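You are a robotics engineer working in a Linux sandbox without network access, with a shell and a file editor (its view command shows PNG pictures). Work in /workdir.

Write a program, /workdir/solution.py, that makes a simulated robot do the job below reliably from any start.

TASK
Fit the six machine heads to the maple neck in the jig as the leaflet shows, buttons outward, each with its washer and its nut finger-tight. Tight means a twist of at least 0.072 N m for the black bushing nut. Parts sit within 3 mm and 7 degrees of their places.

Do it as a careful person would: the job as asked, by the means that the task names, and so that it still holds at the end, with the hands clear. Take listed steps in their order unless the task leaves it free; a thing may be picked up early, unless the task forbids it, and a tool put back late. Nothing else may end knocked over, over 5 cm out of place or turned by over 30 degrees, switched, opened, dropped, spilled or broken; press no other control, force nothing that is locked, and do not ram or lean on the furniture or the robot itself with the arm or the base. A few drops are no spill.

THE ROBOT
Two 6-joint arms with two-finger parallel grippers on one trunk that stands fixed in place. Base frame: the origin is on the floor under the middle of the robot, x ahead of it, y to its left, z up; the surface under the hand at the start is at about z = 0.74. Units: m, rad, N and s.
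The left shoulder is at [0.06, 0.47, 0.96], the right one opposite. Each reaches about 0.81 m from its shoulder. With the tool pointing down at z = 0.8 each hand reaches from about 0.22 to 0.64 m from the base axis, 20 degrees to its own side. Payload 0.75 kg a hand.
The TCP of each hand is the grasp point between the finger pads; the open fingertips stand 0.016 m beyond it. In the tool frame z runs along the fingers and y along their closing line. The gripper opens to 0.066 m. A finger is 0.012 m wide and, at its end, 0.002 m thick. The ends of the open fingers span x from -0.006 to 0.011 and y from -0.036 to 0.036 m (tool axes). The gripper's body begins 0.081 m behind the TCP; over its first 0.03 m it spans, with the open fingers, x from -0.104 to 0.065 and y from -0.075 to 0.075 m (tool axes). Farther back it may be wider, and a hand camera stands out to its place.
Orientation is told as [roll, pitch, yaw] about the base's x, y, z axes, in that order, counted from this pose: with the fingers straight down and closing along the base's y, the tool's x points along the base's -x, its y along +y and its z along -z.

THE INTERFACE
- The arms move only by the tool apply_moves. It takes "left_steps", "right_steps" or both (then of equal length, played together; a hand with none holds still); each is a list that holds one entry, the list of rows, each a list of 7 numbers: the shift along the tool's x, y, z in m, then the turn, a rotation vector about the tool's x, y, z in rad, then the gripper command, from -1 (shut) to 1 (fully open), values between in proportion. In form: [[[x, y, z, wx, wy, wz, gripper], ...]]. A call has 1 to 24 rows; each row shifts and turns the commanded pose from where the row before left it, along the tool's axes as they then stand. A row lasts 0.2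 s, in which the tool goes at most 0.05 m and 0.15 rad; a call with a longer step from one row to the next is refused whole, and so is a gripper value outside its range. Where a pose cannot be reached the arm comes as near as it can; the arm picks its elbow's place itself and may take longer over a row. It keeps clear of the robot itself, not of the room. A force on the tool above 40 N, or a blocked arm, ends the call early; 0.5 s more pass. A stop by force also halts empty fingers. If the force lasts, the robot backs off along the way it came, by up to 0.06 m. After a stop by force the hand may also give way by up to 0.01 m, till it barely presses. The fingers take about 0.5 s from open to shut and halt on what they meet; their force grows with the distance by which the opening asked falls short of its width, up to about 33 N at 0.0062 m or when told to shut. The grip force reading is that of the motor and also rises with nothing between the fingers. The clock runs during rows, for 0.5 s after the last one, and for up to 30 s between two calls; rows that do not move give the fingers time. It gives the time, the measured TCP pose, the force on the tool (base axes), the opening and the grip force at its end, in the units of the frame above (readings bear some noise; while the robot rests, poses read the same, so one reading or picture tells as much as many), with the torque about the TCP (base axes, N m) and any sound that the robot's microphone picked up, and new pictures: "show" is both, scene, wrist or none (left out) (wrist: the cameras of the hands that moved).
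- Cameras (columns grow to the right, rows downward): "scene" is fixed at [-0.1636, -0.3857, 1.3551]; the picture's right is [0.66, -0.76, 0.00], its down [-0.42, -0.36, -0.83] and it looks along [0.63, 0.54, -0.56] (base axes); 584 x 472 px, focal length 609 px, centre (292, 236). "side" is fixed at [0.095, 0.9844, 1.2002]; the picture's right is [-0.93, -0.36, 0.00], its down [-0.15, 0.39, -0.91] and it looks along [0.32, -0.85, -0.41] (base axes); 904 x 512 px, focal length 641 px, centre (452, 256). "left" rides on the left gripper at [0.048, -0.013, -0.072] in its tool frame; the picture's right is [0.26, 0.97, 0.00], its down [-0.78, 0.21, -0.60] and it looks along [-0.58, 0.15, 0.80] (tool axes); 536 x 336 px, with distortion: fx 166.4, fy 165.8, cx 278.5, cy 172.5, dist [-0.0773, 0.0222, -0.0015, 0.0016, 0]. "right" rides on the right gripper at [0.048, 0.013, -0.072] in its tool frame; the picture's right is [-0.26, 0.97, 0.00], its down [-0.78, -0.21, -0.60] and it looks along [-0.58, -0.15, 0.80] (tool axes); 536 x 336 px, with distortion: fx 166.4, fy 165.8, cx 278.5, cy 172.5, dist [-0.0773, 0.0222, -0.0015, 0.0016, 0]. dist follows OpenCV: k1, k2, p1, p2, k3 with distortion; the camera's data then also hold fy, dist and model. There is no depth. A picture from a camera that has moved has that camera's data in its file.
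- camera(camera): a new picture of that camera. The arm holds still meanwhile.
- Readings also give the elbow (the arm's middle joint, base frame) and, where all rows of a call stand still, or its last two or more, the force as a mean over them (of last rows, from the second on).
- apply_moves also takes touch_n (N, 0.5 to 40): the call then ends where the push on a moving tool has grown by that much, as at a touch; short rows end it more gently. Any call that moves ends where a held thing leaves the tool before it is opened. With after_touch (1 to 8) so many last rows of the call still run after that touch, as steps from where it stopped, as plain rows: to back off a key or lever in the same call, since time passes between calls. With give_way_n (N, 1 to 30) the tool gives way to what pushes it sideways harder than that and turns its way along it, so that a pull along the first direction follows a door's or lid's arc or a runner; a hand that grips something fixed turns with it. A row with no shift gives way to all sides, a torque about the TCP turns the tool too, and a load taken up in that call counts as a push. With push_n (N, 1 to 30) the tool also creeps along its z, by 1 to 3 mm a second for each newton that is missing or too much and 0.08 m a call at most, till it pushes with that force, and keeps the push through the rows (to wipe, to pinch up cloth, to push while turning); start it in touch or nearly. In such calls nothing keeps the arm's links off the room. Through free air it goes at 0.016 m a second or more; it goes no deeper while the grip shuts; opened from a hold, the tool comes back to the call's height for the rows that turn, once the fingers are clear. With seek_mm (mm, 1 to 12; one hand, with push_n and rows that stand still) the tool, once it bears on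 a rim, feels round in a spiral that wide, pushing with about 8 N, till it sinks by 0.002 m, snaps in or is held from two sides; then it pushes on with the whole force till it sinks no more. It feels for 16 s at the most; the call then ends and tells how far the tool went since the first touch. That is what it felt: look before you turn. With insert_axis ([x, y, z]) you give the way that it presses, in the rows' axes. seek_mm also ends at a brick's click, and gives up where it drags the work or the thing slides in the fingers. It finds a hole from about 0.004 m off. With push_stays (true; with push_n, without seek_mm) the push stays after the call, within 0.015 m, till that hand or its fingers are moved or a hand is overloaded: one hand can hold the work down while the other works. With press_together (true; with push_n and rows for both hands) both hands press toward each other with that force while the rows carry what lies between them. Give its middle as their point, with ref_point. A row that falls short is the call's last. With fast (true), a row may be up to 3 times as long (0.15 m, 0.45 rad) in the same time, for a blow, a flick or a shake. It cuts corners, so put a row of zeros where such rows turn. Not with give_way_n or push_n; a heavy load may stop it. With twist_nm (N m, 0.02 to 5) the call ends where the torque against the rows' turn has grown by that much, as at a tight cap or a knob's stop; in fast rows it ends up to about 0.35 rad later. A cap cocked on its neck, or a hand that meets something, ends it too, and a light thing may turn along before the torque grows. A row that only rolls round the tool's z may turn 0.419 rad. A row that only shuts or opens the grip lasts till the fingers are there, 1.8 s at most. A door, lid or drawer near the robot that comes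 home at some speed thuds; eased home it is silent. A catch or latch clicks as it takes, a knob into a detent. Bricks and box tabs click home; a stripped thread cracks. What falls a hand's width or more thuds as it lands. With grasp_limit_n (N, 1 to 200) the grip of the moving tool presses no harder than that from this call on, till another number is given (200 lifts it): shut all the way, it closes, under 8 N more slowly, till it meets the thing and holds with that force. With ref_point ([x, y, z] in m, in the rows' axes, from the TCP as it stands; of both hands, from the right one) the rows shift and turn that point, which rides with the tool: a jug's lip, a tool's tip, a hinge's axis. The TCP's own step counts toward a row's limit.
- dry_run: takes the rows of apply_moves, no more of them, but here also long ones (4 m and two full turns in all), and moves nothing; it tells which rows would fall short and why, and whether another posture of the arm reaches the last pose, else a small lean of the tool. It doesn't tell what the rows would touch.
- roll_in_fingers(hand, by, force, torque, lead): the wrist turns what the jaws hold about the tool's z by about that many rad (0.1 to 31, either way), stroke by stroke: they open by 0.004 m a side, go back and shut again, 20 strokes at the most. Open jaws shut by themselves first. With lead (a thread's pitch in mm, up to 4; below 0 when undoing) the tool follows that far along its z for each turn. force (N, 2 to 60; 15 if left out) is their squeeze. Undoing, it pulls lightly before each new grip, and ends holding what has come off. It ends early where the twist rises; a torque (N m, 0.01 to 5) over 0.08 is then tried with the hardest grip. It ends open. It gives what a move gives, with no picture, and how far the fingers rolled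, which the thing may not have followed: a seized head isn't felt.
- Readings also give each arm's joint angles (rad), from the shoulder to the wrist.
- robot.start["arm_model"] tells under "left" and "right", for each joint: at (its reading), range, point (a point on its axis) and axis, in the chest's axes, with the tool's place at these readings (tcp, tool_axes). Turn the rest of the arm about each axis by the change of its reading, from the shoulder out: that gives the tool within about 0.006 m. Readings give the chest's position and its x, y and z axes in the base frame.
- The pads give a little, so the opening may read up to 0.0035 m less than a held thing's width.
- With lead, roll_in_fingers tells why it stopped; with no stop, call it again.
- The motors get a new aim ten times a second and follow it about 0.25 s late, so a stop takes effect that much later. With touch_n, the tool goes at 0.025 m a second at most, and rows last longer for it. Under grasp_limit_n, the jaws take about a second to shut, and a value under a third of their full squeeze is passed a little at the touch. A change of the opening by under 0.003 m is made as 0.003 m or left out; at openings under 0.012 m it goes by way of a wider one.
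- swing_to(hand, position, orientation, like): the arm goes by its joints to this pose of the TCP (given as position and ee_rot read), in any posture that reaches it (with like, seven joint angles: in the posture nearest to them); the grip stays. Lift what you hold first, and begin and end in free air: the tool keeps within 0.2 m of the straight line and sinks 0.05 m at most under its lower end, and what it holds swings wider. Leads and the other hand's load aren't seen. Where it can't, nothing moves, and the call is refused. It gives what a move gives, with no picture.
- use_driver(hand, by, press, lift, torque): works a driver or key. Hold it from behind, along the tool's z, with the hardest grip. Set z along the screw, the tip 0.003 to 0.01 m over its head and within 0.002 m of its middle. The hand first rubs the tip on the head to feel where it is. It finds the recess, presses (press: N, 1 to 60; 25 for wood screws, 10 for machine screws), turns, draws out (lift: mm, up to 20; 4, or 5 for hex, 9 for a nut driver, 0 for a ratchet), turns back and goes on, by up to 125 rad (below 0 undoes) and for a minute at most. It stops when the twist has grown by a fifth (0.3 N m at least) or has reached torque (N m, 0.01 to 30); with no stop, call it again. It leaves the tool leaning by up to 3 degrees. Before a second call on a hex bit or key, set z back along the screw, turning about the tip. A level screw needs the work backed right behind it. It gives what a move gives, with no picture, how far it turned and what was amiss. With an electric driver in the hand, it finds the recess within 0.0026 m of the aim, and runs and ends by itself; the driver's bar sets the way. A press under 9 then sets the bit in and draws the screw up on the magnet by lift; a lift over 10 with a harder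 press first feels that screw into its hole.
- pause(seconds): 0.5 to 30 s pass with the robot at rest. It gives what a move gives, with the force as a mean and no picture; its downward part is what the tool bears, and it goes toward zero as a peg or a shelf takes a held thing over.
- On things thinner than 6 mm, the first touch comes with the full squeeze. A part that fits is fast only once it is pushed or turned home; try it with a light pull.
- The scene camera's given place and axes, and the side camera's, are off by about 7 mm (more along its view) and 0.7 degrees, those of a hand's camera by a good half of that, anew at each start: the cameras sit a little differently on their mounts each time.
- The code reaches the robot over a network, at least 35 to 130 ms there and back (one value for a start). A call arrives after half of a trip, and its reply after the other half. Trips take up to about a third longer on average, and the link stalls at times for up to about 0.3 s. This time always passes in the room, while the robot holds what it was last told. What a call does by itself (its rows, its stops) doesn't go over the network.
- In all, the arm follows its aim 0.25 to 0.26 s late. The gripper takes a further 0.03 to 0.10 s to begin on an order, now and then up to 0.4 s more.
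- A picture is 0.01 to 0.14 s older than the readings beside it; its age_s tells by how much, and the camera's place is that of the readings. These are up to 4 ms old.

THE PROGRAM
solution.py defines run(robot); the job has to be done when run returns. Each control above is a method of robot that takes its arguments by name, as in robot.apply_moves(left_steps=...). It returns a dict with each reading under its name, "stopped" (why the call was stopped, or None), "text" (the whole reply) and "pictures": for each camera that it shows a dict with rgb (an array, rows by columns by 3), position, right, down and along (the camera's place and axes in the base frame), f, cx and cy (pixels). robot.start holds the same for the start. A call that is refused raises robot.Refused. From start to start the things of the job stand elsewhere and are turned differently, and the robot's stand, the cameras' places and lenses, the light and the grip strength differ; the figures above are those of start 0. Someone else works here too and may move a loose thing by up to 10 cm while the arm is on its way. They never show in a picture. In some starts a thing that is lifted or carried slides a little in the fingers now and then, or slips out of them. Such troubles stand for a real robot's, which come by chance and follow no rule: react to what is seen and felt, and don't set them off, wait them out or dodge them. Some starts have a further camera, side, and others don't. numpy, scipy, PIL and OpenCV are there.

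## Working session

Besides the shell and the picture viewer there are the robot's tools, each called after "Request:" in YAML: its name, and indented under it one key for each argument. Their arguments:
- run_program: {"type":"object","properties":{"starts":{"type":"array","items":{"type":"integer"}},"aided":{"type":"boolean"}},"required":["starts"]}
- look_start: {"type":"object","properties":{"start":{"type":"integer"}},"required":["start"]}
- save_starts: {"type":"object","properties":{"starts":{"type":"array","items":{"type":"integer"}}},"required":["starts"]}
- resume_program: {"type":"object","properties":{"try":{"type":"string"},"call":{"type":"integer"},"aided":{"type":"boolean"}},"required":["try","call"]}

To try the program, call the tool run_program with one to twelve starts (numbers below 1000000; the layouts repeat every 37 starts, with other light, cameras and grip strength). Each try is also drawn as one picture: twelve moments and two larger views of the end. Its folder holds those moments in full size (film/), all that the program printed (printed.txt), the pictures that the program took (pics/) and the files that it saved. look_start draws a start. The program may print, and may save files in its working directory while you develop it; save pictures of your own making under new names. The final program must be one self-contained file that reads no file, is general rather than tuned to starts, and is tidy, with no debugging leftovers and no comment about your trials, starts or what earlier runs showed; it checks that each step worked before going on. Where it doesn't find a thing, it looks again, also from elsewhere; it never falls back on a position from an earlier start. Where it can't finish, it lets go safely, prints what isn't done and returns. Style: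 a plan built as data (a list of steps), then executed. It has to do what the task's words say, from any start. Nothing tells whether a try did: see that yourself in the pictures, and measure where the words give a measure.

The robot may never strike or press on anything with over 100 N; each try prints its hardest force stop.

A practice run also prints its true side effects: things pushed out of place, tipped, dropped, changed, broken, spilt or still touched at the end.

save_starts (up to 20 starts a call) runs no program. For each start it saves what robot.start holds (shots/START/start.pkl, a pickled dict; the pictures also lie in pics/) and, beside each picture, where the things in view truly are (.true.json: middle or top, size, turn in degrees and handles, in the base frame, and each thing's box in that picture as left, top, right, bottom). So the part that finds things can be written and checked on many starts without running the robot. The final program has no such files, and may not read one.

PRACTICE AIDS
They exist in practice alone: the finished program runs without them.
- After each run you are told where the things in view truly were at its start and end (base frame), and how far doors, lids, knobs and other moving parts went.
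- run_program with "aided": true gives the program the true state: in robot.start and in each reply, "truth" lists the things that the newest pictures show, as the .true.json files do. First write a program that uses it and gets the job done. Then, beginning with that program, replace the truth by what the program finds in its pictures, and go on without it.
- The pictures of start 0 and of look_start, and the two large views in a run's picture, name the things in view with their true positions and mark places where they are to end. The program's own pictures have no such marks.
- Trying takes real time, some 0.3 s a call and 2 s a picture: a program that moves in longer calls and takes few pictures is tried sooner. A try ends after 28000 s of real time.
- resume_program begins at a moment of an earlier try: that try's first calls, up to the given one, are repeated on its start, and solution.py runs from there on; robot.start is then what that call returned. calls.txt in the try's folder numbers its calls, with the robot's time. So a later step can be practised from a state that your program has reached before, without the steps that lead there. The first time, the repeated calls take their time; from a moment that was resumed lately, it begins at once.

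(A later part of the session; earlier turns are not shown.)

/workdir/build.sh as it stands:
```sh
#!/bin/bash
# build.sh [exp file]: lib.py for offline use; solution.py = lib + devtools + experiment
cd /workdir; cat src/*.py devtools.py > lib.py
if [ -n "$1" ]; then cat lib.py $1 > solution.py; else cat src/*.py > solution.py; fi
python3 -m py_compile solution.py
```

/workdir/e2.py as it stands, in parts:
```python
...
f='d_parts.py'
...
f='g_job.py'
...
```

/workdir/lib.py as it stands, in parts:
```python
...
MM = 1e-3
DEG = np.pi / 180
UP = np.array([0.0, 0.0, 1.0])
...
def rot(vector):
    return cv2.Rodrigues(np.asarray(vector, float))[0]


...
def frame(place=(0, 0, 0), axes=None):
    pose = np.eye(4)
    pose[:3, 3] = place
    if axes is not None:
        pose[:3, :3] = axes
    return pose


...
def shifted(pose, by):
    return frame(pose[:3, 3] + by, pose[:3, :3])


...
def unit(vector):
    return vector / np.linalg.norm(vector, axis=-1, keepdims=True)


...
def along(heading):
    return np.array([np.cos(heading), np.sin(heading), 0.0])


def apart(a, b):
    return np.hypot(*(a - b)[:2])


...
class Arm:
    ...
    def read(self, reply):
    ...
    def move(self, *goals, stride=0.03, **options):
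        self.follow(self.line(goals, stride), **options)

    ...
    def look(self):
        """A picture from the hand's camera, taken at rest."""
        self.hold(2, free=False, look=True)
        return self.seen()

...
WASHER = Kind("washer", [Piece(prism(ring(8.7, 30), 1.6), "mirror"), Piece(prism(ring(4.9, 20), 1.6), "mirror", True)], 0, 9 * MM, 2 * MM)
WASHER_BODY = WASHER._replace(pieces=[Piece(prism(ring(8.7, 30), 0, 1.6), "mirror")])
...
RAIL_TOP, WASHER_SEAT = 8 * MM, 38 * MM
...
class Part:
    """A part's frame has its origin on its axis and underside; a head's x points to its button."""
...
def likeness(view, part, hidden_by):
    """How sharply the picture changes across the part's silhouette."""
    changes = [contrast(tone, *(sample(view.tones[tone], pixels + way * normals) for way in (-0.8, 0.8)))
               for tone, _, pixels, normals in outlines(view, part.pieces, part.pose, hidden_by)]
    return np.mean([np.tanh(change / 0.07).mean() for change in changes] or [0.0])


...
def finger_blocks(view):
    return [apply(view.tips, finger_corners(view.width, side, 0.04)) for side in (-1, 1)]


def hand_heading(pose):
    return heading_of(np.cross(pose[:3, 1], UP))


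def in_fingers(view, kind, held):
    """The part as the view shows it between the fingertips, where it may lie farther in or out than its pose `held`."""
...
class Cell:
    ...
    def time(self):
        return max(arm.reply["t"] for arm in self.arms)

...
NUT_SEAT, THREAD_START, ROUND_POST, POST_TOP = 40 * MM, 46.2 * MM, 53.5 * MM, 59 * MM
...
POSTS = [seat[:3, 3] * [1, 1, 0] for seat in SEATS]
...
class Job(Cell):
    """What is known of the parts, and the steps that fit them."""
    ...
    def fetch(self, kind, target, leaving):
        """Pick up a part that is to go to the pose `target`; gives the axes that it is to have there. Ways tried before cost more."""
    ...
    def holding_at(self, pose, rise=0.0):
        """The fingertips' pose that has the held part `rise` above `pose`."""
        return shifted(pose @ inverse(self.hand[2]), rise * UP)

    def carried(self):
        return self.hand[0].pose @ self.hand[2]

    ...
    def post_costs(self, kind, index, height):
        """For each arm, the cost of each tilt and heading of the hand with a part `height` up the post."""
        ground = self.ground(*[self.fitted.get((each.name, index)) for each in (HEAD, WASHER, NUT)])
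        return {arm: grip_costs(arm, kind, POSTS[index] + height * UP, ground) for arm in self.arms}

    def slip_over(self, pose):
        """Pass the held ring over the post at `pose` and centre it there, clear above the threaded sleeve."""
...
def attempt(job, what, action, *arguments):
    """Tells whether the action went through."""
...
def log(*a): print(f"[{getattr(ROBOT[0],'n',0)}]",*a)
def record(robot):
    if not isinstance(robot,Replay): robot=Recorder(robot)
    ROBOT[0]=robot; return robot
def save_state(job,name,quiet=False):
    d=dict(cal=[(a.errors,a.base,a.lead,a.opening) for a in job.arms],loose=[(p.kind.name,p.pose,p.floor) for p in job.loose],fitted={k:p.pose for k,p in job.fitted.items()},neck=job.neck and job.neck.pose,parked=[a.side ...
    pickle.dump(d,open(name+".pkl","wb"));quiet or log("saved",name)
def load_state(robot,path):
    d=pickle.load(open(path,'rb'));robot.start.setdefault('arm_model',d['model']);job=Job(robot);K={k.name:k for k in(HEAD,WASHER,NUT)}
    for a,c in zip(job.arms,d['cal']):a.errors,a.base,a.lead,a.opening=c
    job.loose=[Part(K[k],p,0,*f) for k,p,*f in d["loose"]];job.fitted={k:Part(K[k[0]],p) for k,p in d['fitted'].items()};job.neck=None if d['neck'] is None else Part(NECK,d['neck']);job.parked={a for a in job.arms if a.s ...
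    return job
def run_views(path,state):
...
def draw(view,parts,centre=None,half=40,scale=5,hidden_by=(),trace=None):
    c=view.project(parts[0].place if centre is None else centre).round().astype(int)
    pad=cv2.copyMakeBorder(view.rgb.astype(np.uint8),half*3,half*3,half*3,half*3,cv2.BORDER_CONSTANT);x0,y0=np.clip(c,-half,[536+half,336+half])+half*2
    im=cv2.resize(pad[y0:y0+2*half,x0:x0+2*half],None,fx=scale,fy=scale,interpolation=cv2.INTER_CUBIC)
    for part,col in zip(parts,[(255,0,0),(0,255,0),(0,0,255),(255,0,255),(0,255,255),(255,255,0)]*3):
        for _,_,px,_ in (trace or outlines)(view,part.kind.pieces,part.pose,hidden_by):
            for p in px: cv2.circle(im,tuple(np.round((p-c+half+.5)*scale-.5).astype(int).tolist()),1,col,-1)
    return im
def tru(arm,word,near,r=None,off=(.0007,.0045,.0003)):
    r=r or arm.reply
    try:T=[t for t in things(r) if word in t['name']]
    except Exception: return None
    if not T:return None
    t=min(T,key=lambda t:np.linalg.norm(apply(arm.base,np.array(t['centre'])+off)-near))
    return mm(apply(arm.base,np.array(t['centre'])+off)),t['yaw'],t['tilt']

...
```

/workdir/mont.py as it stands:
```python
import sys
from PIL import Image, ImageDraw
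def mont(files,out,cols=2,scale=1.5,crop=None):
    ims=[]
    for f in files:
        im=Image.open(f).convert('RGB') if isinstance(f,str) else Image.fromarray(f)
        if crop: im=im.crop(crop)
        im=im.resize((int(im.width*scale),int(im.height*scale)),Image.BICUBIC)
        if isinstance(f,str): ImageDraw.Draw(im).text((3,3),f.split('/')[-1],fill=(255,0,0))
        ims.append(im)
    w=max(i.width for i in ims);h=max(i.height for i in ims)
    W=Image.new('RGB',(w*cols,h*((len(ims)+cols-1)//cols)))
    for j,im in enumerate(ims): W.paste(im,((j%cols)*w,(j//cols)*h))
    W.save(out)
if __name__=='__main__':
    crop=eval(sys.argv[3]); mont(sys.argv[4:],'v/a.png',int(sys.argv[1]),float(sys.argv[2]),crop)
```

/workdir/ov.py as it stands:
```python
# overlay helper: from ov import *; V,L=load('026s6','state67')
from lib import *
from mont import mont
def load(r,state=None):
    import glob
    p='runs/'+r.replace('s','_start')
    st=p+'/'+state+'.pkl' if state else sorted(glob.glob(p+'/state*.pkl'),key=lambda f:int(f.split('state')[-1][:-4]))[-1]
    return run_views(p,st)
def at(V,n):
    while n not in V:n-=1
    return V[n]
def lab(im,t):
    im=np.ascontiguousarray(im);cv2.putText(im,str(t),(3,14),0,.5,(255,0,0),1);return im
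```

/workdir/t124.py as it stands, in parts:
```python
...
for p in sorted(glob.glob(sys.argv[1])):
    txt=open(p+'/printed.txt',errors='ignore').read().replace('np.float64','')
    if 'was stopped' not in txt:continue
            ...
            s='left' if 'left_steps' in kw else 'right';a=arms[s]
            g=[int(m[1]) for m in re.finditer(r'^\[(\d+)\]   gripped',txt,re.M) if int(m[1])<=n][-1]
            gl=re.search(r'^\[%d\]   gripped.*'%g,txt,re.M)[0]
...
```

```bash
cd /workdir; cat > t125.py <<'EOF'
from ov import *
import re,glob
out=[]
for p in sorted(glob.glob('runs/037_start*')):
    txt=open(p+'/printed.txt',errors='ignore').read().replace('np.float64','')
    st=sorted(glob.glob(p+'/state*.pkl'),key=lambda f:int(f.split('state')[-1][:-4]))[-1]
    V,L=run_views(p,st);n=0;hov=None
    for l in txt.split('\n'):
        m=re.match(r'\[(\d+)\]',l)
        if m:n=int(m[1])
        if '  in hand' in l and m:hov=n
        m=re.match(r'  CHECK (\d) (\S+) (\[\[.*?\]\]) (\[\[.*?\]\]) (.*)',l)
        if m:
            v,h=V[n+1],V[hov]
            for w in(v,h):w.arm.robot=None;w.arm.reply=None
            out.append(dict(run=p[-3:],n=n+1,index=int(m[1]),push=float(m[2]),held=np.array(eval(m[3])),pose=np.array(eval(m[4])),tru=eval(m[5]),view=v,hover=h))
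    del V,L
pickle.dump(out,open('check.pkl','wb'));print(len(out))
ims=[]
for o in out:
    v=o['view'];P=v.tips@o['held'];want=np.arccos(min(1,o['pose'][2,2]))/DEG
    if o['push'] or abs(o['tru'][2]-want)>4 or len(ims)%5==0 or o['index']==2:
        ims.append(lab(draw(v,[Part(WASHER,P)],P[:3,3],half=22,scale=5,hidden_by=finger_blocks(v)),f"{o['run']} w{o['index']+1} p{o['push']} t{o['tru'][2]}/{want:.0f}"))
while len(ims)%6:ims.append(0*ims[0])
cv2.imwrite('v/a.png',np.vstack([np.hstack(ims[i:i+6]) for i in range(0,len(ims),6)])[...,::-1])
EOF
python3 t125.py
```

```text
0
Traceback (most recent call last):
  File "/workdir/t125.py", line 25, in <module>
    cv2.imwrite('v/a.png',np.vstack([np.hstack(ims[i:i+6]) for i in range(0,len(ims),6)])[...,::-1])
                          ~~~~~~~~~^^^^^^^^^^^^^^^^^^^^^^^^^^^^^^^^^^^^^^^^^^^^^^^^^^^^^^
    return _nx.concatenate(arrs, 0, dtype=dtype, casting=casting)
           ~~~~~~~~~~~~~~~^^^^^^^^^^^^^^^^^^^^^^^^^^^^^^^^^^^^^^^
ValueError: need at least one array to concatenate
```

View /workdir/v/a.png

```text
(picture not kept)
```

```bash
cd /workdir; sed -i "s/m=re.match(r'  CHECK/m=re.search(r'  CHECK/; s/V\[n+1\],V\[hov\]/V[n],V[hov]/; s/n=n+1,/n=n,/" t125.py; python3 t125.py
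```

```text
48
```

View /workdir/v/a.png

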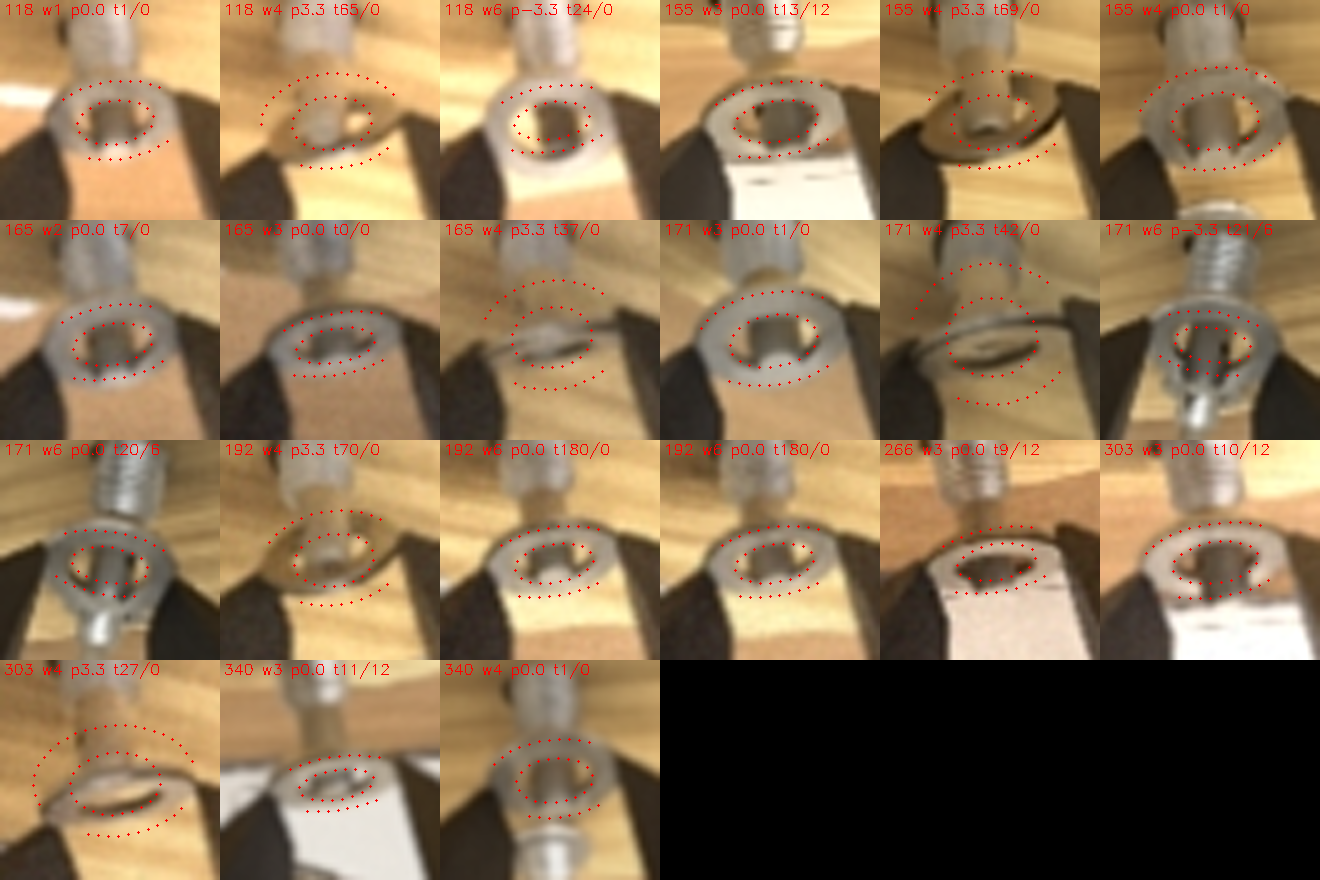

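```bash
cd /workdir; cat > t126.py <<'EOF'
from ov import *
C=pickle.load(open('check.pkl','rb'))
ang=np.arange(-75,76,15)
rows=[]
for o in C:
    v=o['view'];P=v.tips@o['held'];want=np.arccos(min(1,o['pose'][2,2]))/DEG;F=finger_blocks(v)
    side=v.tips[:3,1];ahead=unit(np.cross(side,UP));t=time.time()
    S=np.array([max(sum(likeness(v,Part(k,frame(P[:3,3]+s*MM*UP,rot(a*DEG*side)@P[:3,:3])),F) for k in(WASHER,WASHER_BODY))/2 for s in(-1,-.5,0,.5,1,1.5,2)) for a in ang])
    q=in_fingers(v,WASHER,o['held']);qh=in_fingers(o['hover'],WASHER,o['held']).quality
    tt=min(o['tru'][2],180-o['tru'][2])
    rows.append((abs(tt-want),f"{o['run']} w{o['index']+1} p{o['push']:4} t{tt:2}/{want:2.0f} tilt {np.arccos(-v.tips[2,2])/DEG:.0f} z {P[2,3]/MM:.1f} q {q.quality:.2f} (hover {qh:.2f}) slid {(q.place-P[:3,3])@ahead/MM:4.1f} best {ang[S.argmax()]:3} S0 {S[5]:.2f} near {S[4:7].max():.2f} neg {S[:4].max():.2f} pos {S[7:].max():.2f}"))
for r in sorted(rows):print(r[1])
print(time.time()-t)
EOF
python3 t126.py
```

```text
118 w4 p 0.0 t 0/ 0 tilt 24 z 52.8 q 0.62 (hover 0.74) slid -0.5 best   0 S0 0.76 near 0.76 neg 0.64 pos 0.74
118 w5 p 0.0 t 0/ 0 tilt 29 z 53.8 q 0.59 (hover 0.85) slid -0.8 best  30 S0 0.74 near 0.80 neg 0.54 pos 0.80
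155 w1 p 0.0 t 0/ 0 tilt 30 z 53.1 q 0.81 (hover 1.00) slid  0.8 best   0 S0 0.92 near 0.92 neg 0.60 pos 0.85
165 w1 p 0.0 t 0/ 0 tilt 24 z 52.0 q 0.47 (hover 0.80) slid  0.0 best   0 S0 0.82 near 0.82 neg 0.66 pos 0.78
165 w3 p 0.0 t 0/ 0 tilt 36 z 55.4 q 0.79 (hover 0.90) slid -0.1 best   0 S0 0.92 near 0.92 neg 0.56 pos 0.89
165 w5 p 0.0 t 0/ 0 tilt 18 z 49.8 q 0.53 (hover 0.83) slid  0.1 best   0 S0 0.82 near 0.82 neg 0.75 pos 0.76
171 w4 p 0.0 t 0/ 0 tilt 5 z 52.5 q 0.62 (hover 0.74) slid -0.3 best   0 S0 0.89 near 0.89 neg 0.84 pos 0.71
192 w1 p 0.0 t 0/ 0 tilt 31 z 53.0 q 0.63 (hover 0.87) slid -0.5 best   0 S0 0.82 near 0.82 neg 0.63 pos 0.77
192 w6 p 0.0 t 0/ 0 tilt 36 z 54.1 q 0.70 (hover 0.89) slid -0.0 best  45 S0 0.88 near 0.91 neg 0.72 pos 0.92
192 w6 p 0.0 t 0/ 0 tilt 36 z 55.4 q 0.73 (hover 0.82) slid -0.2 best  15 S0 0.87 near 0.89 neg 0.71 pos 0.86
340 w1 p 0.0 t 0/ 0 tilt 30 z 53.5 q 0.72 (hover 0.95) slid  0.1 best   0 S0 0.87 near 0.87 neg 0.61 pos 0.85
155 w2 p 0.0 t 6/ 6 tilt 42 z 53.4 q 0.79 (hover 0.95) slid  0.5 best   0 S0 0.93 near 0.93 neg 0.68 pos 0.88
192 w2 p 0.0 t 6/ 6 tilt 42 z 54.3 q 0.89 (hover 1.00) slid  0.1 best   0 S0 0.93 near 0.93 neg 0.64 pos 0.89
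266 w2 p 0.0 t 6/ 6 tilt 42 z 55.2 q 0.90 (hover 0.93) slid  0.1 best   0 S0 0.95 near 0.95 neg 0.73 pos 0.91
303 w2 p 0.0 t 6/ 6 tilt 42 z 53.3 q 0.72 (hover 1.00) slid -0.0 best   0 S0 0.89 near 0.89 neg 0.73 pos 0.84
340 w2 p 0.0 t 6/ 6 tilt 42 z 52.3 q 0.56 (hover 0.64) slid  0.7 best -15 S0 0.83 near 0.86 neg 0.76 pos 0.84
118 w2 p 0.0 t 7/ 6 tilt 42 z 53.4 q 0.55 (hover 0.95) slid  0.4 best   0 S0 0.85 near 0.85 neg 0.65 pos 0.85
340 w3 p 0.0 t11/12 tilt 48 z 56.6 q 0.69 (hover 0.57) slid  0.7 best  30 S0 0.78 near 0.89 neg 0.43 pos 0.91
118 w1 p 0.0 t 1/ 0 tilt 30 z 52.8 q 0.74 (hover 0.87) slid -0.0 best  30 S0 0.79 near 0.82 neg 0.54 pos 0.83
155 w4 p 0.0 t 1/ 0 tilt 24 z 52.6 q 0.45 (hover 0.75) slid  0.6 best   0 S0 0.82 near 0.82 neg 0.63 pos 0.76
165 w4 p 0.0 t 1/ 0 tilt 12 z 54.3 q 0.74 (hover 0.87) slid  0.3 best   0 S0 0.83 near 0.83 neg 0.69 pos 0.76
171 w1 p 0.0 t 1/ 0 tilt 20 z 57.5 q 0.85 (hover 0.64) slid  0.1 best   0 S0 0.85 near 0.85 neg 0.67 pos 0.73
171 w3 p 0.0 t 1/ 0 tilt 30 z 53.9 q 0.62 (hover 0.92) slid  0.2 best   0 S0 0.85 near 0.85 neg 0.61 pos 0.80
171 w5 p 0.0 t 1/ 0 tilt 18 z 52.6 q 0.69 (hover 0.98) slid  0.7 best   0 S0 0.85 near 0.85 neg 0.64 pos 0.78
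192 w4 p 0.0 t 1/ 0 tilt 25 z 53.9 q 0.70 (hover 0.79) slid  0.4 best   0 S0 0.79 near 0.79 neg 0.69 pos 0.73
192 w5 p 0.0 t 1/ 0 tilt 30 z 54.5 q 0.71 (hover 0.74) slid  0.9 best  60 S0 0.85 near 0.85 neg 0.65 pos 0.87
303 w1 p 0.0 t 1/ 0 tilt 30 z 54.4 q 0.71 (hover 0.95) slid -0.1 best   0 S0 0.87 near 0.87 neg 0.59 pos 0.80
303 w4 p 0.0 t 1/ 0 tilt 24 z 51.9 q 0.65 (hover 0.68) slid  0.1 best   0 S0 0.82 near 0.82 neg 0.59 pos 0.75
340 w4 p 0.0 t 1/ 0 tilt 25 z 53.1 q 0.50 (hover 0.61) slid -0.2 best  75 S0 0.76 near 0.77 neg 0.63 pos 0.79
340 w5 p 0.0 t 1/ 0 tilt 29 z 54.4 q 0.56 (hover 0.63) slid  0.3 best  30 S0 0.88 near 0.88 neg 0.57 pos 0.90
155 w3 p 0.0 t13/12 tilt 48 z 53.7 q 0.69 (hover 0.98) slid  1.0 best   0 S0 0.91 near 0.91 neg 0.64 pos 0.83
229 w2 p 0.0 t 5/ 6 tilt 43 z 53.4 q 0.77 (hover 0.85) slid  0.2 best   0 S0 0.91 near 0.91 neg 0.76 pos 0.88
303 w3 p 0.0 t10/12 tilt 48 z 52.7 q 0.74 (hover 0.81) slid  0.1 best   0 S0 0.89 near 0.89 neg 0.64 pos 0.86
155 w5 p 0.0 t 2/ 0 tilt 30 z 54.2 q 0.74 (hover 0.77) slid -0.1 best   0 S0 0.87 near 0.87 neg 0.65 pos 0.83
229 w1 p 0.0 t 2/ 0 tilt 30 z 58.3 q 0.97 (hover 0.97) slid -0.0 best   0 S0 0.91 near 0.91 neg 0.67 pos 0.89
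266 w1 p 0.0 t 2/ 0 tilt 30 z 53.2 q 0.73 (hover 0.93) slid  0.3 best   0 S0 0.87 near 0.87 neg 0.68 pos 0.86
266 w3 p 0.0 t 9/12 tilt 48 z 54.2 q 0.71 (hover 0.61) slid  2.2 best  15 S0 0.78 near 0.97 neg 0.53 pos 0.94
171 w2 p 0.0 t 3/ 0 tilt 24 z 52.3 q 0.62 (hover 0.80) slid -0.3 best  30 S0 0.79 near 0.79 neg 0.60 pos 0.81
165 w2 p 0.0 t 7/ 0 tilt 30 z 52.5 q 0.26 (hover 0.90) slid -0.6 best  15 S0 0.77 near 0.81 neg 0.62 pos 0.79
171 w6 p 0.0 t20/ 6 tilt 42 z 52.8 q 0.66 (hover 0.69) slid  0.2 best   0 S0 0.86 near 0.86 neg 0.74 pos 0.79
171 w6 p-3.3 t21/ 6 tilt 42 z 51.9 q 0.59 (hover 0.83) slid -1.8 best -15 S0 0.78 near 0.86 neg 0.83 pos 0.81
118 w6 p-3.3 t24/ 0 tilt 36 z 55.0 q 0.39 (hover 0.85) slid  0.7 best  45 S0 0.78 near 0.78 neg 0.66 pos 0.79
303 w4 p 3.3 t27/ 0 tilt 24 z 55.3 q 0.39 (hover 0.88) slid -2.5 best  30 S0 0.52 near 0.64 neg 0.50 pos 0.89
165 w4 p 3.3 t37/ 0 tilt 11 z 53.6 q 0.33 (hover 0.87) slid -4.4 best  60 S0 0.51 near 0.56 neg 0.48 pos 0.86
171 w4 p 3.3 t42/ 0 tilt 6 z 52.8 q 0.50 (hover 0.84) slid -4.4 best  45 S0 0.54 near 0.54 neg 0.54 pos 0.88
118 w4 p 3.3 t65/ 0 tilt 24 z 52.3 q 0.39 (hover 0.89) slid -1.9 best  60 S0 0.65 near 0.74 neg 0.56 pos 0.80
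155 w4 p 3.3 t69/ 0 tilt 24 z 52.5 q 0.38 (hover 0.62) slid -2.0 best  45 S0 0.67 near 0.80 neg 0.63 pos 0.85
192 w4 p 3.3 t70/ 0 tilt 23 z 53.2 q 0.35 (hover 0.91) slid -2.7 best  45 S0 0.65 near 0.80 neg 0.63 pos 0.89
0.2059028148651123
```

```bash
cd /workdir; cat > t127.py <<'EOF'
from ov import *
import re
C=pickle.load(open('check.pkl','rb'));T={}
for o in C:
    if o['run'] not in T:
        txt=open(f"runs/037_start{o['run']}/printed.txt",errors='ignore').read().replace('np.float64','')
        E=[]
        for m in re.finditer(r'on post washer .*\((\[[^\]]*\]), \S+ 0\)',txt):
            p=np.array(eval(m[1]))*MM;k=min(POSTS,key=lambda q:apart(p,q))
            if p[2]<.0405:E.append(p-k-[0,0,.0388])
        T[o['run']]=np.mean(E,0)
    if o['push']:continue
    v=o['view'];P=v.tips@o['held'];e=np.array(o['tru'][0])*MM-T[o['run']]-P[:3,3]-.0008*UP;a=along(hand_heading(v.tips))
    t=np.arccos(-v.tips[2,2])/DEG
    if t>33 or o['run']=='118':print(o['run'],o['index']+1,v.arm.side,round(t),'elbow',round(v.q[2],2),'along',round(e@a/MM,1),'side',round(e@np.cross(UP,a)/MM,1),'z',round(e[2]/MM,1),'| off post',round((np.array(o['tru'][0])*MM-T[o['run']]-POSTS[o['index']])@a/MM,1))
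EOF
python3 t127.py; grep -n "== fit washer 3" runs/037_start118/printed.txt; ls runs/037_start118/state*
```

```text
118 1 right 30 elbow 0.65 along -0.1 side -0.2 z -0.8 | off post 0.2
118 2 right 42 elbow 0.84 along -0.1 side -0.2 z -1.4 | off post 0.2
118 4 right 24 elbow 0.78 along 0.7 side 0.4 z -0.8 | off post 0.2
118 5 right 29 elbow 0.78 along 0.2 side 0.1 z -0.8 | off post 0.2
155 2 right 42 elbow 0.82 along 0.9 side -0.3 z -1.4 | off post 0.7
155 3 right 48 elbow 0.73 along 0.2 side 0.2 z -1.7 | off post 0.1
165 3 right 36 elbow 0.76 along -0.2 side 0.3 z -1.4 | off post -0.1
171 6 left 42 elbow 0.82 along 1.0 side 0.5 z -0.8 | off post 0.6
192 2 right 42 elbow 0.81 along 1.5 side -0.9 z -1.3 | off post 1.6
192 6 right 36 elbow 0.71 along 1.3 side -0.0 z -1.4 | off post 1.4
192 6 right 36 elbow 0.7 along 1.5 side -0.0 z -1.1 | off post 1.4
229 2 right 43 elbow 0.83 along 0.8 side 0.2 z -1.4 | off post 0.9
266 2 right 42 elbow 0.84 along -0.1 side 1.0 z -1.2 | off post 0.2
266 3 right 48 elbow 0.77 along -1.7 side 0.9 z -0.2 | off post -2.1
303 2 right 42 elbow 0.83 along -0.3 side 0.3 z -1.3 | off post -0.2
303 3 right 48 elbow 0.73 along -1.2 side 0.4 z -1.7 | off post -2.3
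340 2 right 42 elbow 0.81 along 0.4 side 1.2 z -1.3 | off post -0.0
340 3 right 48 elbow 0.71 along 0.2 side 0.8 z -1.6 | off post 0.8
222:[481] == fit washer 3 1026 real 978
234:[496] == fit washer 3 1059 real 1013
246:[518] == fit washer 3 1120 real 1066
runs/037_start118/state135.pkl
runs/037_start118/state162.pkl
runs/037_start118/state206.pkl
runs/037_start118/state252.pkl
runs/037_start118/state26.pkl
runs/037_start118/state302.pkl
runs/037_start118/state325.pkl
runs/037_start118/state343.pkl
runs/037_start118/state385.pkl
runs/037_start118/state39.pkl
runs/037_start118/state411.pkl
runs/037_start118/state437.pkl
runs/037_start118/state481.pkl
runs/037_start118/state492.pkl
runs/037_start118/state496.pkl
runs/037_start118/state510.pkl
runs/037_start118/state518.pkl
runs/037_start118/state529.pkl
runs/037_start118/state552.pkl
runs/037_start118/state563.pkl
runs/037_start118/state595.pkl
runs/037_start118/state6.pkl
runs/037_start118/state608.pkl
runs/037_start118/state650.pkl
runs/037_start118/state669.pkl
runs/037_start118/state670.pkl
runs/037_start118/state693.pkl
runs/037_start118/state83.pkl
```

```bash
cd /workdir; for f in runs/03[156]_start*/printed.txt; do n=$(grep -cE "washer [1-6]: the washer (is not on|hangs)" $f); s=$(grep -cE "washer [1-6]: the (right|left) arm was stopped" $f); e=$(grep -E "^All six|^Not done|real time is up$" $f | tail -1 | cut -c1-40); t=$(grep -E " s  " $f | tail -1 | cut -c1-7); echo "${f:5:12} off-post:$n slips:$s end:$t $e"; done
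```

```text
031_start38/ off-post:0 slips:0 end: All six machine heads are fitted.
031_start39/ off-post:0 slips:1 end: All six machine heads are fitted.
031_start43/ off-post:0 slips:0 end: All six machine heads are fitted.
031_start44/ off-post:0 slips:0 end: Not done: seat machine head 6, refine th
031_start46/ off-post:0 slips:0 end: All six machine heads are fitted.
031_start47/ off-post:0 slips:0 end: All six machine heads are fitted.
031_start54/ off-post:0 slips:0 end: All six machine heads are fitted.
031_start60/ off-post:0 slips:7 end: All six machine heads are fitted.
031_start63/ off-post:0 slips:1 end: All six machine heads are fitted.
031_start65/ off-post:0 slips:0 end: Not done: seat machine head 6, refine th
031_start67/ off-post:0 slips:1 end: All six machine heads are fitted.
031_start69/ off-post:0 slips:1 end: All six machine heads are fitted.
035_start101 off-post:0 slips:1 end: 3938 s All six machine heads are fitted.
035_start105 off-post:0 slips:2 end: 3488 s All six machine heads are fitted.
035_start110 off-post:0 slips:3 end: 3600 s Not done: start nut 6, tighten nut 6
035_start77/ off-post:0 slips:0 end: 2984 s All six machine heads are fitted.
035_start81/ off-post:0 slips:1 end: 4411 s All six machine heads are fitted.
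035_start85/ off-post:0 slips:1 end: 3601 s All six machine heads are fitted.
035_start86/ off-post:0 slips:1 end: 3199 s All six machine heads are fitted.
035_start90/ off-post:0 slips:0 end: 3000 s All six machine heads are fitted.
035_start93/ off-post:0 slips:1 end: 3369 s All six machine heads are fitted.
035_start94/ off-post:0 slips:0 end: 3228 s All six machine heads are fitted.
035_start96/ off-post:0 slips:1 end: 3365 s All six machine heads are fitted.
035_start99/ off-post:0 slips:0 end: 3752 s All six machine heads are fitted.
036_start111 off-post:0 slips:0 end: 3015 s All six machine heads are fitted.
036_start112 off-post:0 slips:1 end: 3230 s All six machine heads are fitted.
036_start113 off-post:0 slips:0 end: 3026 s All six machine heads are fitted.
036_start114 off-post:0 slips:0 end: 3024 s All six machine heads are fitted.
036_start115 off-post:0 slips:0 end: 3188 s All six machine heads are fitted.
036_start116 off-post:0 slips:4 end: 3281 s All six machine heads are fitted.
036_start117 off-post:0 slips:1 end: 3369 s All six machine heads are fitted.
036_start118 off-post:5 slips:0 end: 1971 s Not done: fit washer 3, fit washer 4, fi
036_start119 off-post:0 slips:0 end: 3175 s All six machine heads are fitted.
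036_start120 off-post:0 slips:0 end: 3588 s All six machine heads are fitted.
036_start121 off-post:0 slips:0 end: 2851 s All six machine heads are fitted.
036_start122 off-post:0 slips:1 end: 3477 s All six machine heads are fitted.
```

```bash
cd /workdir; cp -r src src_tipped; rm -rf src; cp -r src_bak10 src; diff -r src src_bak11 && echo clean; cat > exp_x.py <<'EOF'
def run(robot):
    began=time.time();robot=record(robot)
    job=load_state(robot,'/workdir/runs/037_start118/state481.pkl');job.neck.quality=1.0
    for p in job.loose:p.quality=1.0
    index=2;seat=frame(POSTS[index]+WASHER_SEAT*UP)
    for k,push in enumerate((0,-2,0,-2,0)):
        if time.time()-began>370:break
        try:
            log('== trial',k,push,round(time.time()-began))
            axes=job.fetch(WASHER,seat,job.post_costs(WASHER,index,ROUND_POST-3*MM));arm=job.hand[0]
            pose=frame(POSTS[index],axes);pose=shifted(pose,push*MM*along(hand_heading(job.holding_at(pose))))
            job.slip_over(pose);arm.look()
            log('  CHECK',index,push,np.round(job.hand[2],5).tolist(),np.round(pose,5).tolist(),tru(arm,'washer',job.carried()[:3,3]))
            arm.move(job.holding_at(pose,POST_TOP+16*MM),stride=.004)
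        except Exception as e:log('EXC',repr(e))
        for _ in range(3):
            if attempt(job,'recover',Job.recover):break
        save_state(job,f'state{robot.n}',quiet=True)
    print(' '*2000+'.')
EOF
./build.sh exp_x.py
```

```text
clean
```

Request:
resume_program:
  try: "037_start118"
  call: 481
  aided: true

```text
start 118: the program ran to its end; ended at 1330 s after 158 calls; force stops 0; side effects: none; picture: runs/038_start118/film.png
truly, at the start (base frame, m): maple guitar neck middle [0.735, 0.256, 0.753], turned -89.0 degrees; black machine head middle [0.565, 0.598, 0.763], turned -127.0 degrees; steel washer middle [0.531, 0.184, 0.741], turned 79.0 degrees; black machine head middle [0.486, 0.253, 0.763], turned -166.0 degrees; steel washer middle [0.49, 0.005, 0.741], turned 89.0 degrees; black machine head middle [0.507, 0.347, 0.763], turned -26.0 degrees; steel washer middle [0.486, 0.118, 0.741], turned 111.0 degrees; black machine head middle [0.423, 0.254, 0.763], turned -79.0 degrees; steel washer middle [0.488, -0.068, 0.741], turned 95.0 degrees; black machine head middle [0.441, 0.425, 0.763], turned 102.0 degrees; steel washer middle [0.43, -0.046, 0.741], turned 88.0 degrees; black machine head middle [0.5, 0.457, 0.763], turned -8.0 degrees; steel washer middle [0.49, -0.186, 0.741], turned 60.0 degrees; black bushing nut middle [0.516, -0.029, 0.743], turned 179.0 degrees; black bushing nut middle [0.452, 0.184, 0.743], turned -155.0 degrees; black bushing nut middle [0.531, 0.121, 0.743], turned -150.0 degrees
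truly, at the end (base frame, m): maple guitar neck middle [0.612, 0.194, 0.778], turned -90.0 degrees; black machine head middle [0.575, -0.003, 0.775], turned 90.0 degrees; steel washer middle [0.531, 0.184, 0.741], turned 79.0 degrees; black machine head middle [0.575, -0.087, 0.775], turned 90.0 degrees; steel washer middle [0.634, -0.087, 0.78], turned 55.0 degrees; black machine head middle [0.649, -0.004, 0.775], turned -90.0 degrees; steel washer middle [0.486, 0.118, 0.741], turned 111.0 degrees; black machine head middle [0.65, -0.087, 0.775], turned -90.0 degrees; steel washer middle [0.634, -0.045, 0.78], turned 59.0 degrees; black machine head middle [0.575, -0.045, 0.775], turned 90.0 degrees; steel washer middle [0.43, -0.046, 0.741], turned 88.0 degrees; black machine head middle [0.65, -0.045, 0.775], turned -90.0 degrees; steel washer middle [0.514, 0.019, 0.741], turned 126.0 degrees; black bushing nut middle [0.516, -0.029, 0.743], turned 179.0 degrees; black bushing nut middle [0.452, 0.184, 0.743], turned -155.0 degrees; black bushing nut middle [0.531, 0.121, 0.743], turned -150.0 degrees
1891, -0.25155, -0.74409, 0.00471], [-0.36808, 0.92976, -0.00816, -5e-05], [0.69388, 0.26884, -0.66803, 0.00202], [0.0, 0.0, 0.0, 1.0]] [[0.9631, -0.26914, 0.0, 0.022], [0.26914, 0.9631, 0.0, 0.042], [0.0, 0.0, 1.0, 0.0], [0.0, 0.0, 0.0, 1.0]] ([20.4, 44.5, 53.4], 149.0, 1)
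[149] aside [-100.0, 60.0, -1.6] 0.3 15 0
[152]   in hand [1.4, -0.3, 0.0] [-0. -1.  0.] 0.85 15.5 [-101.0, 63.9, 13.8] ([-104.6, 66.6, 14.4], 127.0, 1)
[155]   touch [3.0, 3.5, 1.7] [-0.5 -5.8 -1.4]
 1330 s  recover: done
                                                                                                                                                                                                                                                                                                                                                                                                                                                                                                                                                                                                                                                                                                                                                                                                                                                                                                                                                                                                                                                                                                                                                                                                                                                                                                                                                                                                                                                                                                                                                                                                                                                                                                                                                                                                                                                                                                                                                                                                                                                                                .
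```

```bash
cd /workdir; cp solution_036.py solution.py; sed 's/np.float64//g' runs/038_start118/printed.txt | grep -E "== trial|carry|gripped|in hand|centred|CHECK|EXC| s  " | sed -E 's/\[\[.*\]\]//' | cut -c1-150
sed -e "s/037_start\*/038_start*/; s/check.pkl/check2.pkl/; s/if o\['push'\] or/if 1 or/" -e "s/    ims.append(lab(draw(v,/    h=o['hover'];Q=h.tips@o['held'];ims.append(lab(draw(h,[Part(WASHER,Q)],Q[:3,3],half=22,scale=5,hidden_by=finger_blocks(h)),'hover'));ims.append(lab(draw(v,/" t125.py > t128.py; python3 t128.py
```

```text
[0] == trial 0 0 0
[0] carry washer 6.1 right 48 300 98 [-122.0, -141.2, -0.4] [22.0, 42.0, 38.0]
[9]   gripped 15.6 [5.5, -0.5, 0.2] [5.8, -2.7, 0.2]
[13]   in hand [-2.5, -0.1, 0.0] [-0.  2.  0.] 0.7 15.6 [22.4, 37.9, 76.4] ([22.4, 41.5, 76.4], 149.0, 0)
[24]   centred [0.1, 0.3, 54.5] [ 0.4 -0.5 -0.1] 15.6 ([21.4, 46.5, 54.4], 150.0, 1)
[25]   CHECK 2 0  ([21.4, 46.5, 54.4], 150.0, 1)
[29]   in hand [-3.9, -0.1, -0.0] [-0.  2.  0.] 0.82 15.5 [-105.9, 61.6, 13.1] ([-102.6, 65.6, 12.4], 128.0, 0)
 1086 s  recover: done
[36] == trial 1 -2 63
[36] carry washer 6.3 left 48 0 -38 [-97.2, 61.0, 0.0] [22.0, 42.0, 38.0]
[47]   gripped 15.6 [5.3, 0.3, 0.4] [5.4, 1.0, 0.4]
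[48] EXC Setback('the left arm was stopped: stopped in row 3 (left hand): the held thing left the tool; the commanded pose is now the measured one')
 1128 s  recover: done
[53] == trial 2 0 101
[53] carry washer 6.5 right 48 15 22 [-86.7, 63.1, -0.3] [22.0, 42.0, 38.0]
[76]   gripped 15.6 [6.3, 0.7, -0.2] [6.0, -2.4, 0.7]
[80]   in hand [-3.5, 0.1, -0.0] [-0. -0. -0.] 0.79 15.6 [19.5, 39.9, 77.5] ([20.4, 45.5, 77.4], 149.0, 1)
[88]   centred [-0.2, 0.3, 55.2] [-0.1 -2.2 -0.5] 15.6 ([23.4, 46.5, 56.4], 147.0, 29)
[89]   CHECK 2 0  ([23.4, 46.5, 56.4], 147.0, 29)
[93]   in hand [4.5, 0.1, 0.0] [ 1.  2. -1.] 0.49 15.6 [-97.7, 61.2, 11.2] ([-100.6, 63.6, 12.4], 126.0, 29)
 1223 s  recover: done
[105] == trial 3 -2 187
[105] carry washer 6.7 left 48 0 -38 [-96.7, 61.4, 0.0] [22.0, 42.0, 38.0]
[114]   gripped 15.8 [5.7, 0.3, 0.2] [5.8, 0.8, 0.1]
[115] EXC Setback('the left arm was stopped: stopped in row 3 (left hand): the held thing left the tool; the commanded pose is now the measured one')
 1259 s  recover: done
[120] == trial 4 0 223
[120] carry washer 6.8 right 48 15 22 [-91.2, 61.5, 0.0] [22.0, 42.0, 38.0]
[132]   gripped 15.5 [5.9, 1.5, 0.7] [5.0, -1.6, 1.6]
[136]   in hand [1.7, -0.0, -0.0] [-0.  1.  0.] 0.71 15.5 [23.6, 43.0, 77.0] ([21.4, 45.5, 77.4], 149.0, 1)
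[147]   centred [0.1, -0.3, 53.7] [-0.1 -1.4  0.1] 15.5 ([20.4, 44.5, 54.4], 149.0, 1)
[148]   CHECK 2 0  ([20.4, 44.5, 53.4], 149.0, 1)
[152]   in hand [1.4, -0.3, 0.0] [-0. -1.  0.] 0.85 15.5 [-101.0, 63.9, 13.8] ([-104.6, 66.6, 14.4], 127.0, 1)
 1330 s  recover: done
3
```

View /workdir/v/a.png

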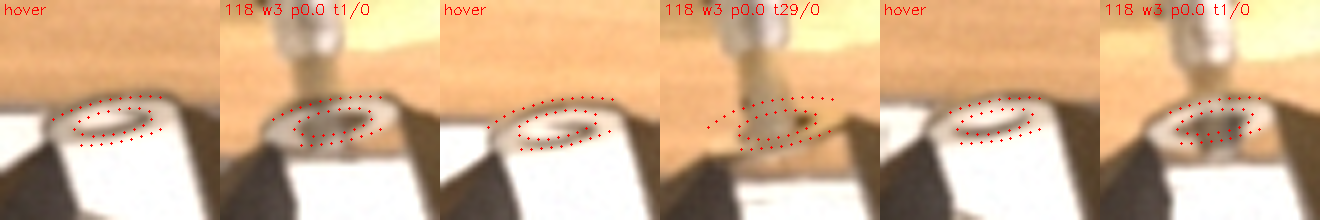

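```bash
cd /workdir; cp solution_036.py solution.py; for s in 111 118 122; do cmp solution.py runs/036_start$s/solution.py && echo "identical to the file run at $s"; done; python3 -m py_compile solution.py && echo compiles; wc -l solution.py; grep -nE "^(import|from) " solution.py; echo "-- leftovers:"; grep -nE "\bopen\(|pickle|imread|imwrite|truth|\b(tru|mm|dump_views)\(|[^.]\blog\(|/workdir|[Ss]tart [0-9]|trial" solution.py; echo "-- outcomes:"; for s in $(seq 111 122); do echo "$s $(tail -1 runs/036_start$s/printed.txt | cut -c1-40) | left the fingers: $(grep -c 'left the tool\|slipped out' runs/036_start$s/printed.txt) | force: $(grep -ci 'force' runs/036_start$s/printed.txt)"; done; grep -h 'left the tool\|slipped out' runs/036_start*/printed.txt | cut -c1-50; tail -52 solution.py
```

```text
identical to the file run at 111
identical to the file run at 118
identical to the file run at 122
compiles
2347 solution.py
9:import contextlib
10:import functools
11:import itertools
12:from collections import Counter, namedtuple
13:from dataclasses import dataclass
15:import cv2
16:import numpy as np
17:from scipy.ndimage import gaussian_filter1d, map_coordinates
-- leftovers:
-- outcomes:
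111 All six machine heads are fitted. | left the fingers: 0 | force: 0
112 All six machine heads are fitted. | left the fingers: 2 | force: 0
113 All six machine heads are fitted. | left the fingers: 0 | force: 1
114 All six machine heads are fitted. | left the fingers: 0 | force: 0
115 All six machine heads are fitted. | left the fingers: 0 | force: 0
116 All six machine heads are fitted. | left the fingers: 4 | force: 0
117 All six machine heads are fitted. | left the fingers: 1 | force: 0
118 Not done: fit washer 3, fit washer 4, fi | left the fingers: 0 | force: 0
119 All six machine heads are fitted. | left the fingers: 0 | force: 1
120 All six machine heads are fitted. | left the fingers: 0 | force: 0
121 All six machine heads are fitted. | left the fingers: 0 | force: 0
122 All six machine heads are fitted. | left the fingers: 1 | force: 0
  538 s  seat machine head 6: the left arm was sto
 1031 s  fit washer 6: the left arm was stopped: s
  928 s  fit washer 4: the right arm was stopped: 
  956 s  fit washer 4: the right arm was stopped: 
 1018 s  fit washer 5: the right arm was stopped: 
 1052 s  fit washer 5: the right arm was stopped: 
 1213 s  fit washer 6: the right arm was stopped: 
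  941 s  fit washer 3: the left arm was stopped: s

# --------------------------------------------------------------------------------------------------- the plan

Step = namedtuple("Step", "stage what action arguments", defaults=((),))
PLACES = range(len(POSTS))
PLAN = [Step("jig", "find the jig", Job.find_jig),
        Step("jig", "calibrate the arms on the jig", Job.calibrate),
        Step("parts", "find the parts", Job.survey),
        Step("room", "make room round the jig", Job.make_room),
        Step("neck", "keep the neck off the plate", Job.uncover_heads),
        *[Step("neck", f"seat machine head {k + 1}", Job.seat_head, (k,)) for k in PLACES],
        Step("neck", "refine the calibration", Job.recalibrate),
        Step("neck", "lay the heel on its rest", Job.rest_heel),
        Step("neck", "lower the neck over the posts", Job.lower_neck),
        Step("neck", "align the neck", Job.align_neck),
        *[Step(f"washer {k + 1}", f"fit washer {k + 1}", Job.fit_washer, (k,)) for k in PLACES],
        *[Step(f"nut {k + 1}", f"{verb} nut {k + 1}", action, (k,))
          for k in PLACES for verb, action in (("start", Job.start_nut), ("tighten", Job.tighten_nut))]]
ATTEMPTS = 8


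def attempt(job, what, action, *arguments):
    """Tells whether the action went through."""
    try:
        action(job, *arguments)
    except (Setback, job.robot.Refused, ValueError) as trouble:
        print(f"{job.time:5.0f} s  {what}: {trouble}")
        return False
    print(f"{job.time:5.0f} s  {what}: done")
    return True


def carry_out(job, plan):
    """Go through the plan; after a setback, take it up again where that step's stage begins. Gives the steps left undone."""
    at, setbacks = 0, Counter()
    while at < len(plan):
        step = plan[at]
        if attempt(job, step.what, step.action, *step.arguments):
            at += 1
            continue
        setbacks[step.what] += 1
        if not any(attempt(job, "recover", Job.recover) for _ in range(3)) or setbacks[step.what] == ATTEMPTS:
            break
        at = [each.stage for each in plan].index(step.stage)
    return plan[at:]


def run(robot):
    job = Job(robot)
    undone = carry_out(job, PLAN)
    attempt(job, "stand clear", Job.stand_clear)
    print("Not done: " + ", ".join(step.what for step in undone) if undone else "All six machine heads are fitted.")
```

View /workdir/runs/036_start116/film.png

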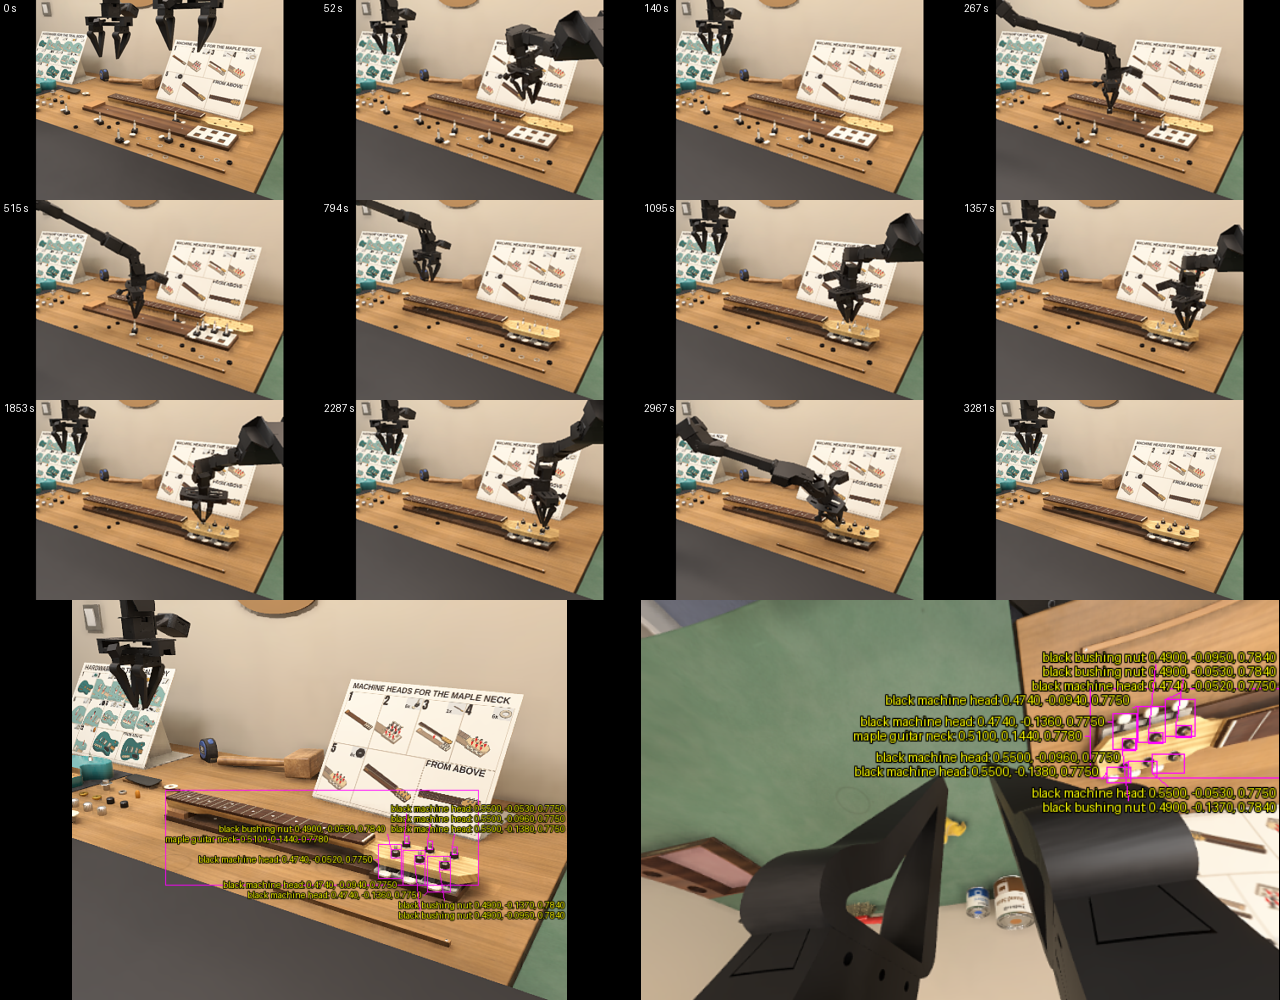

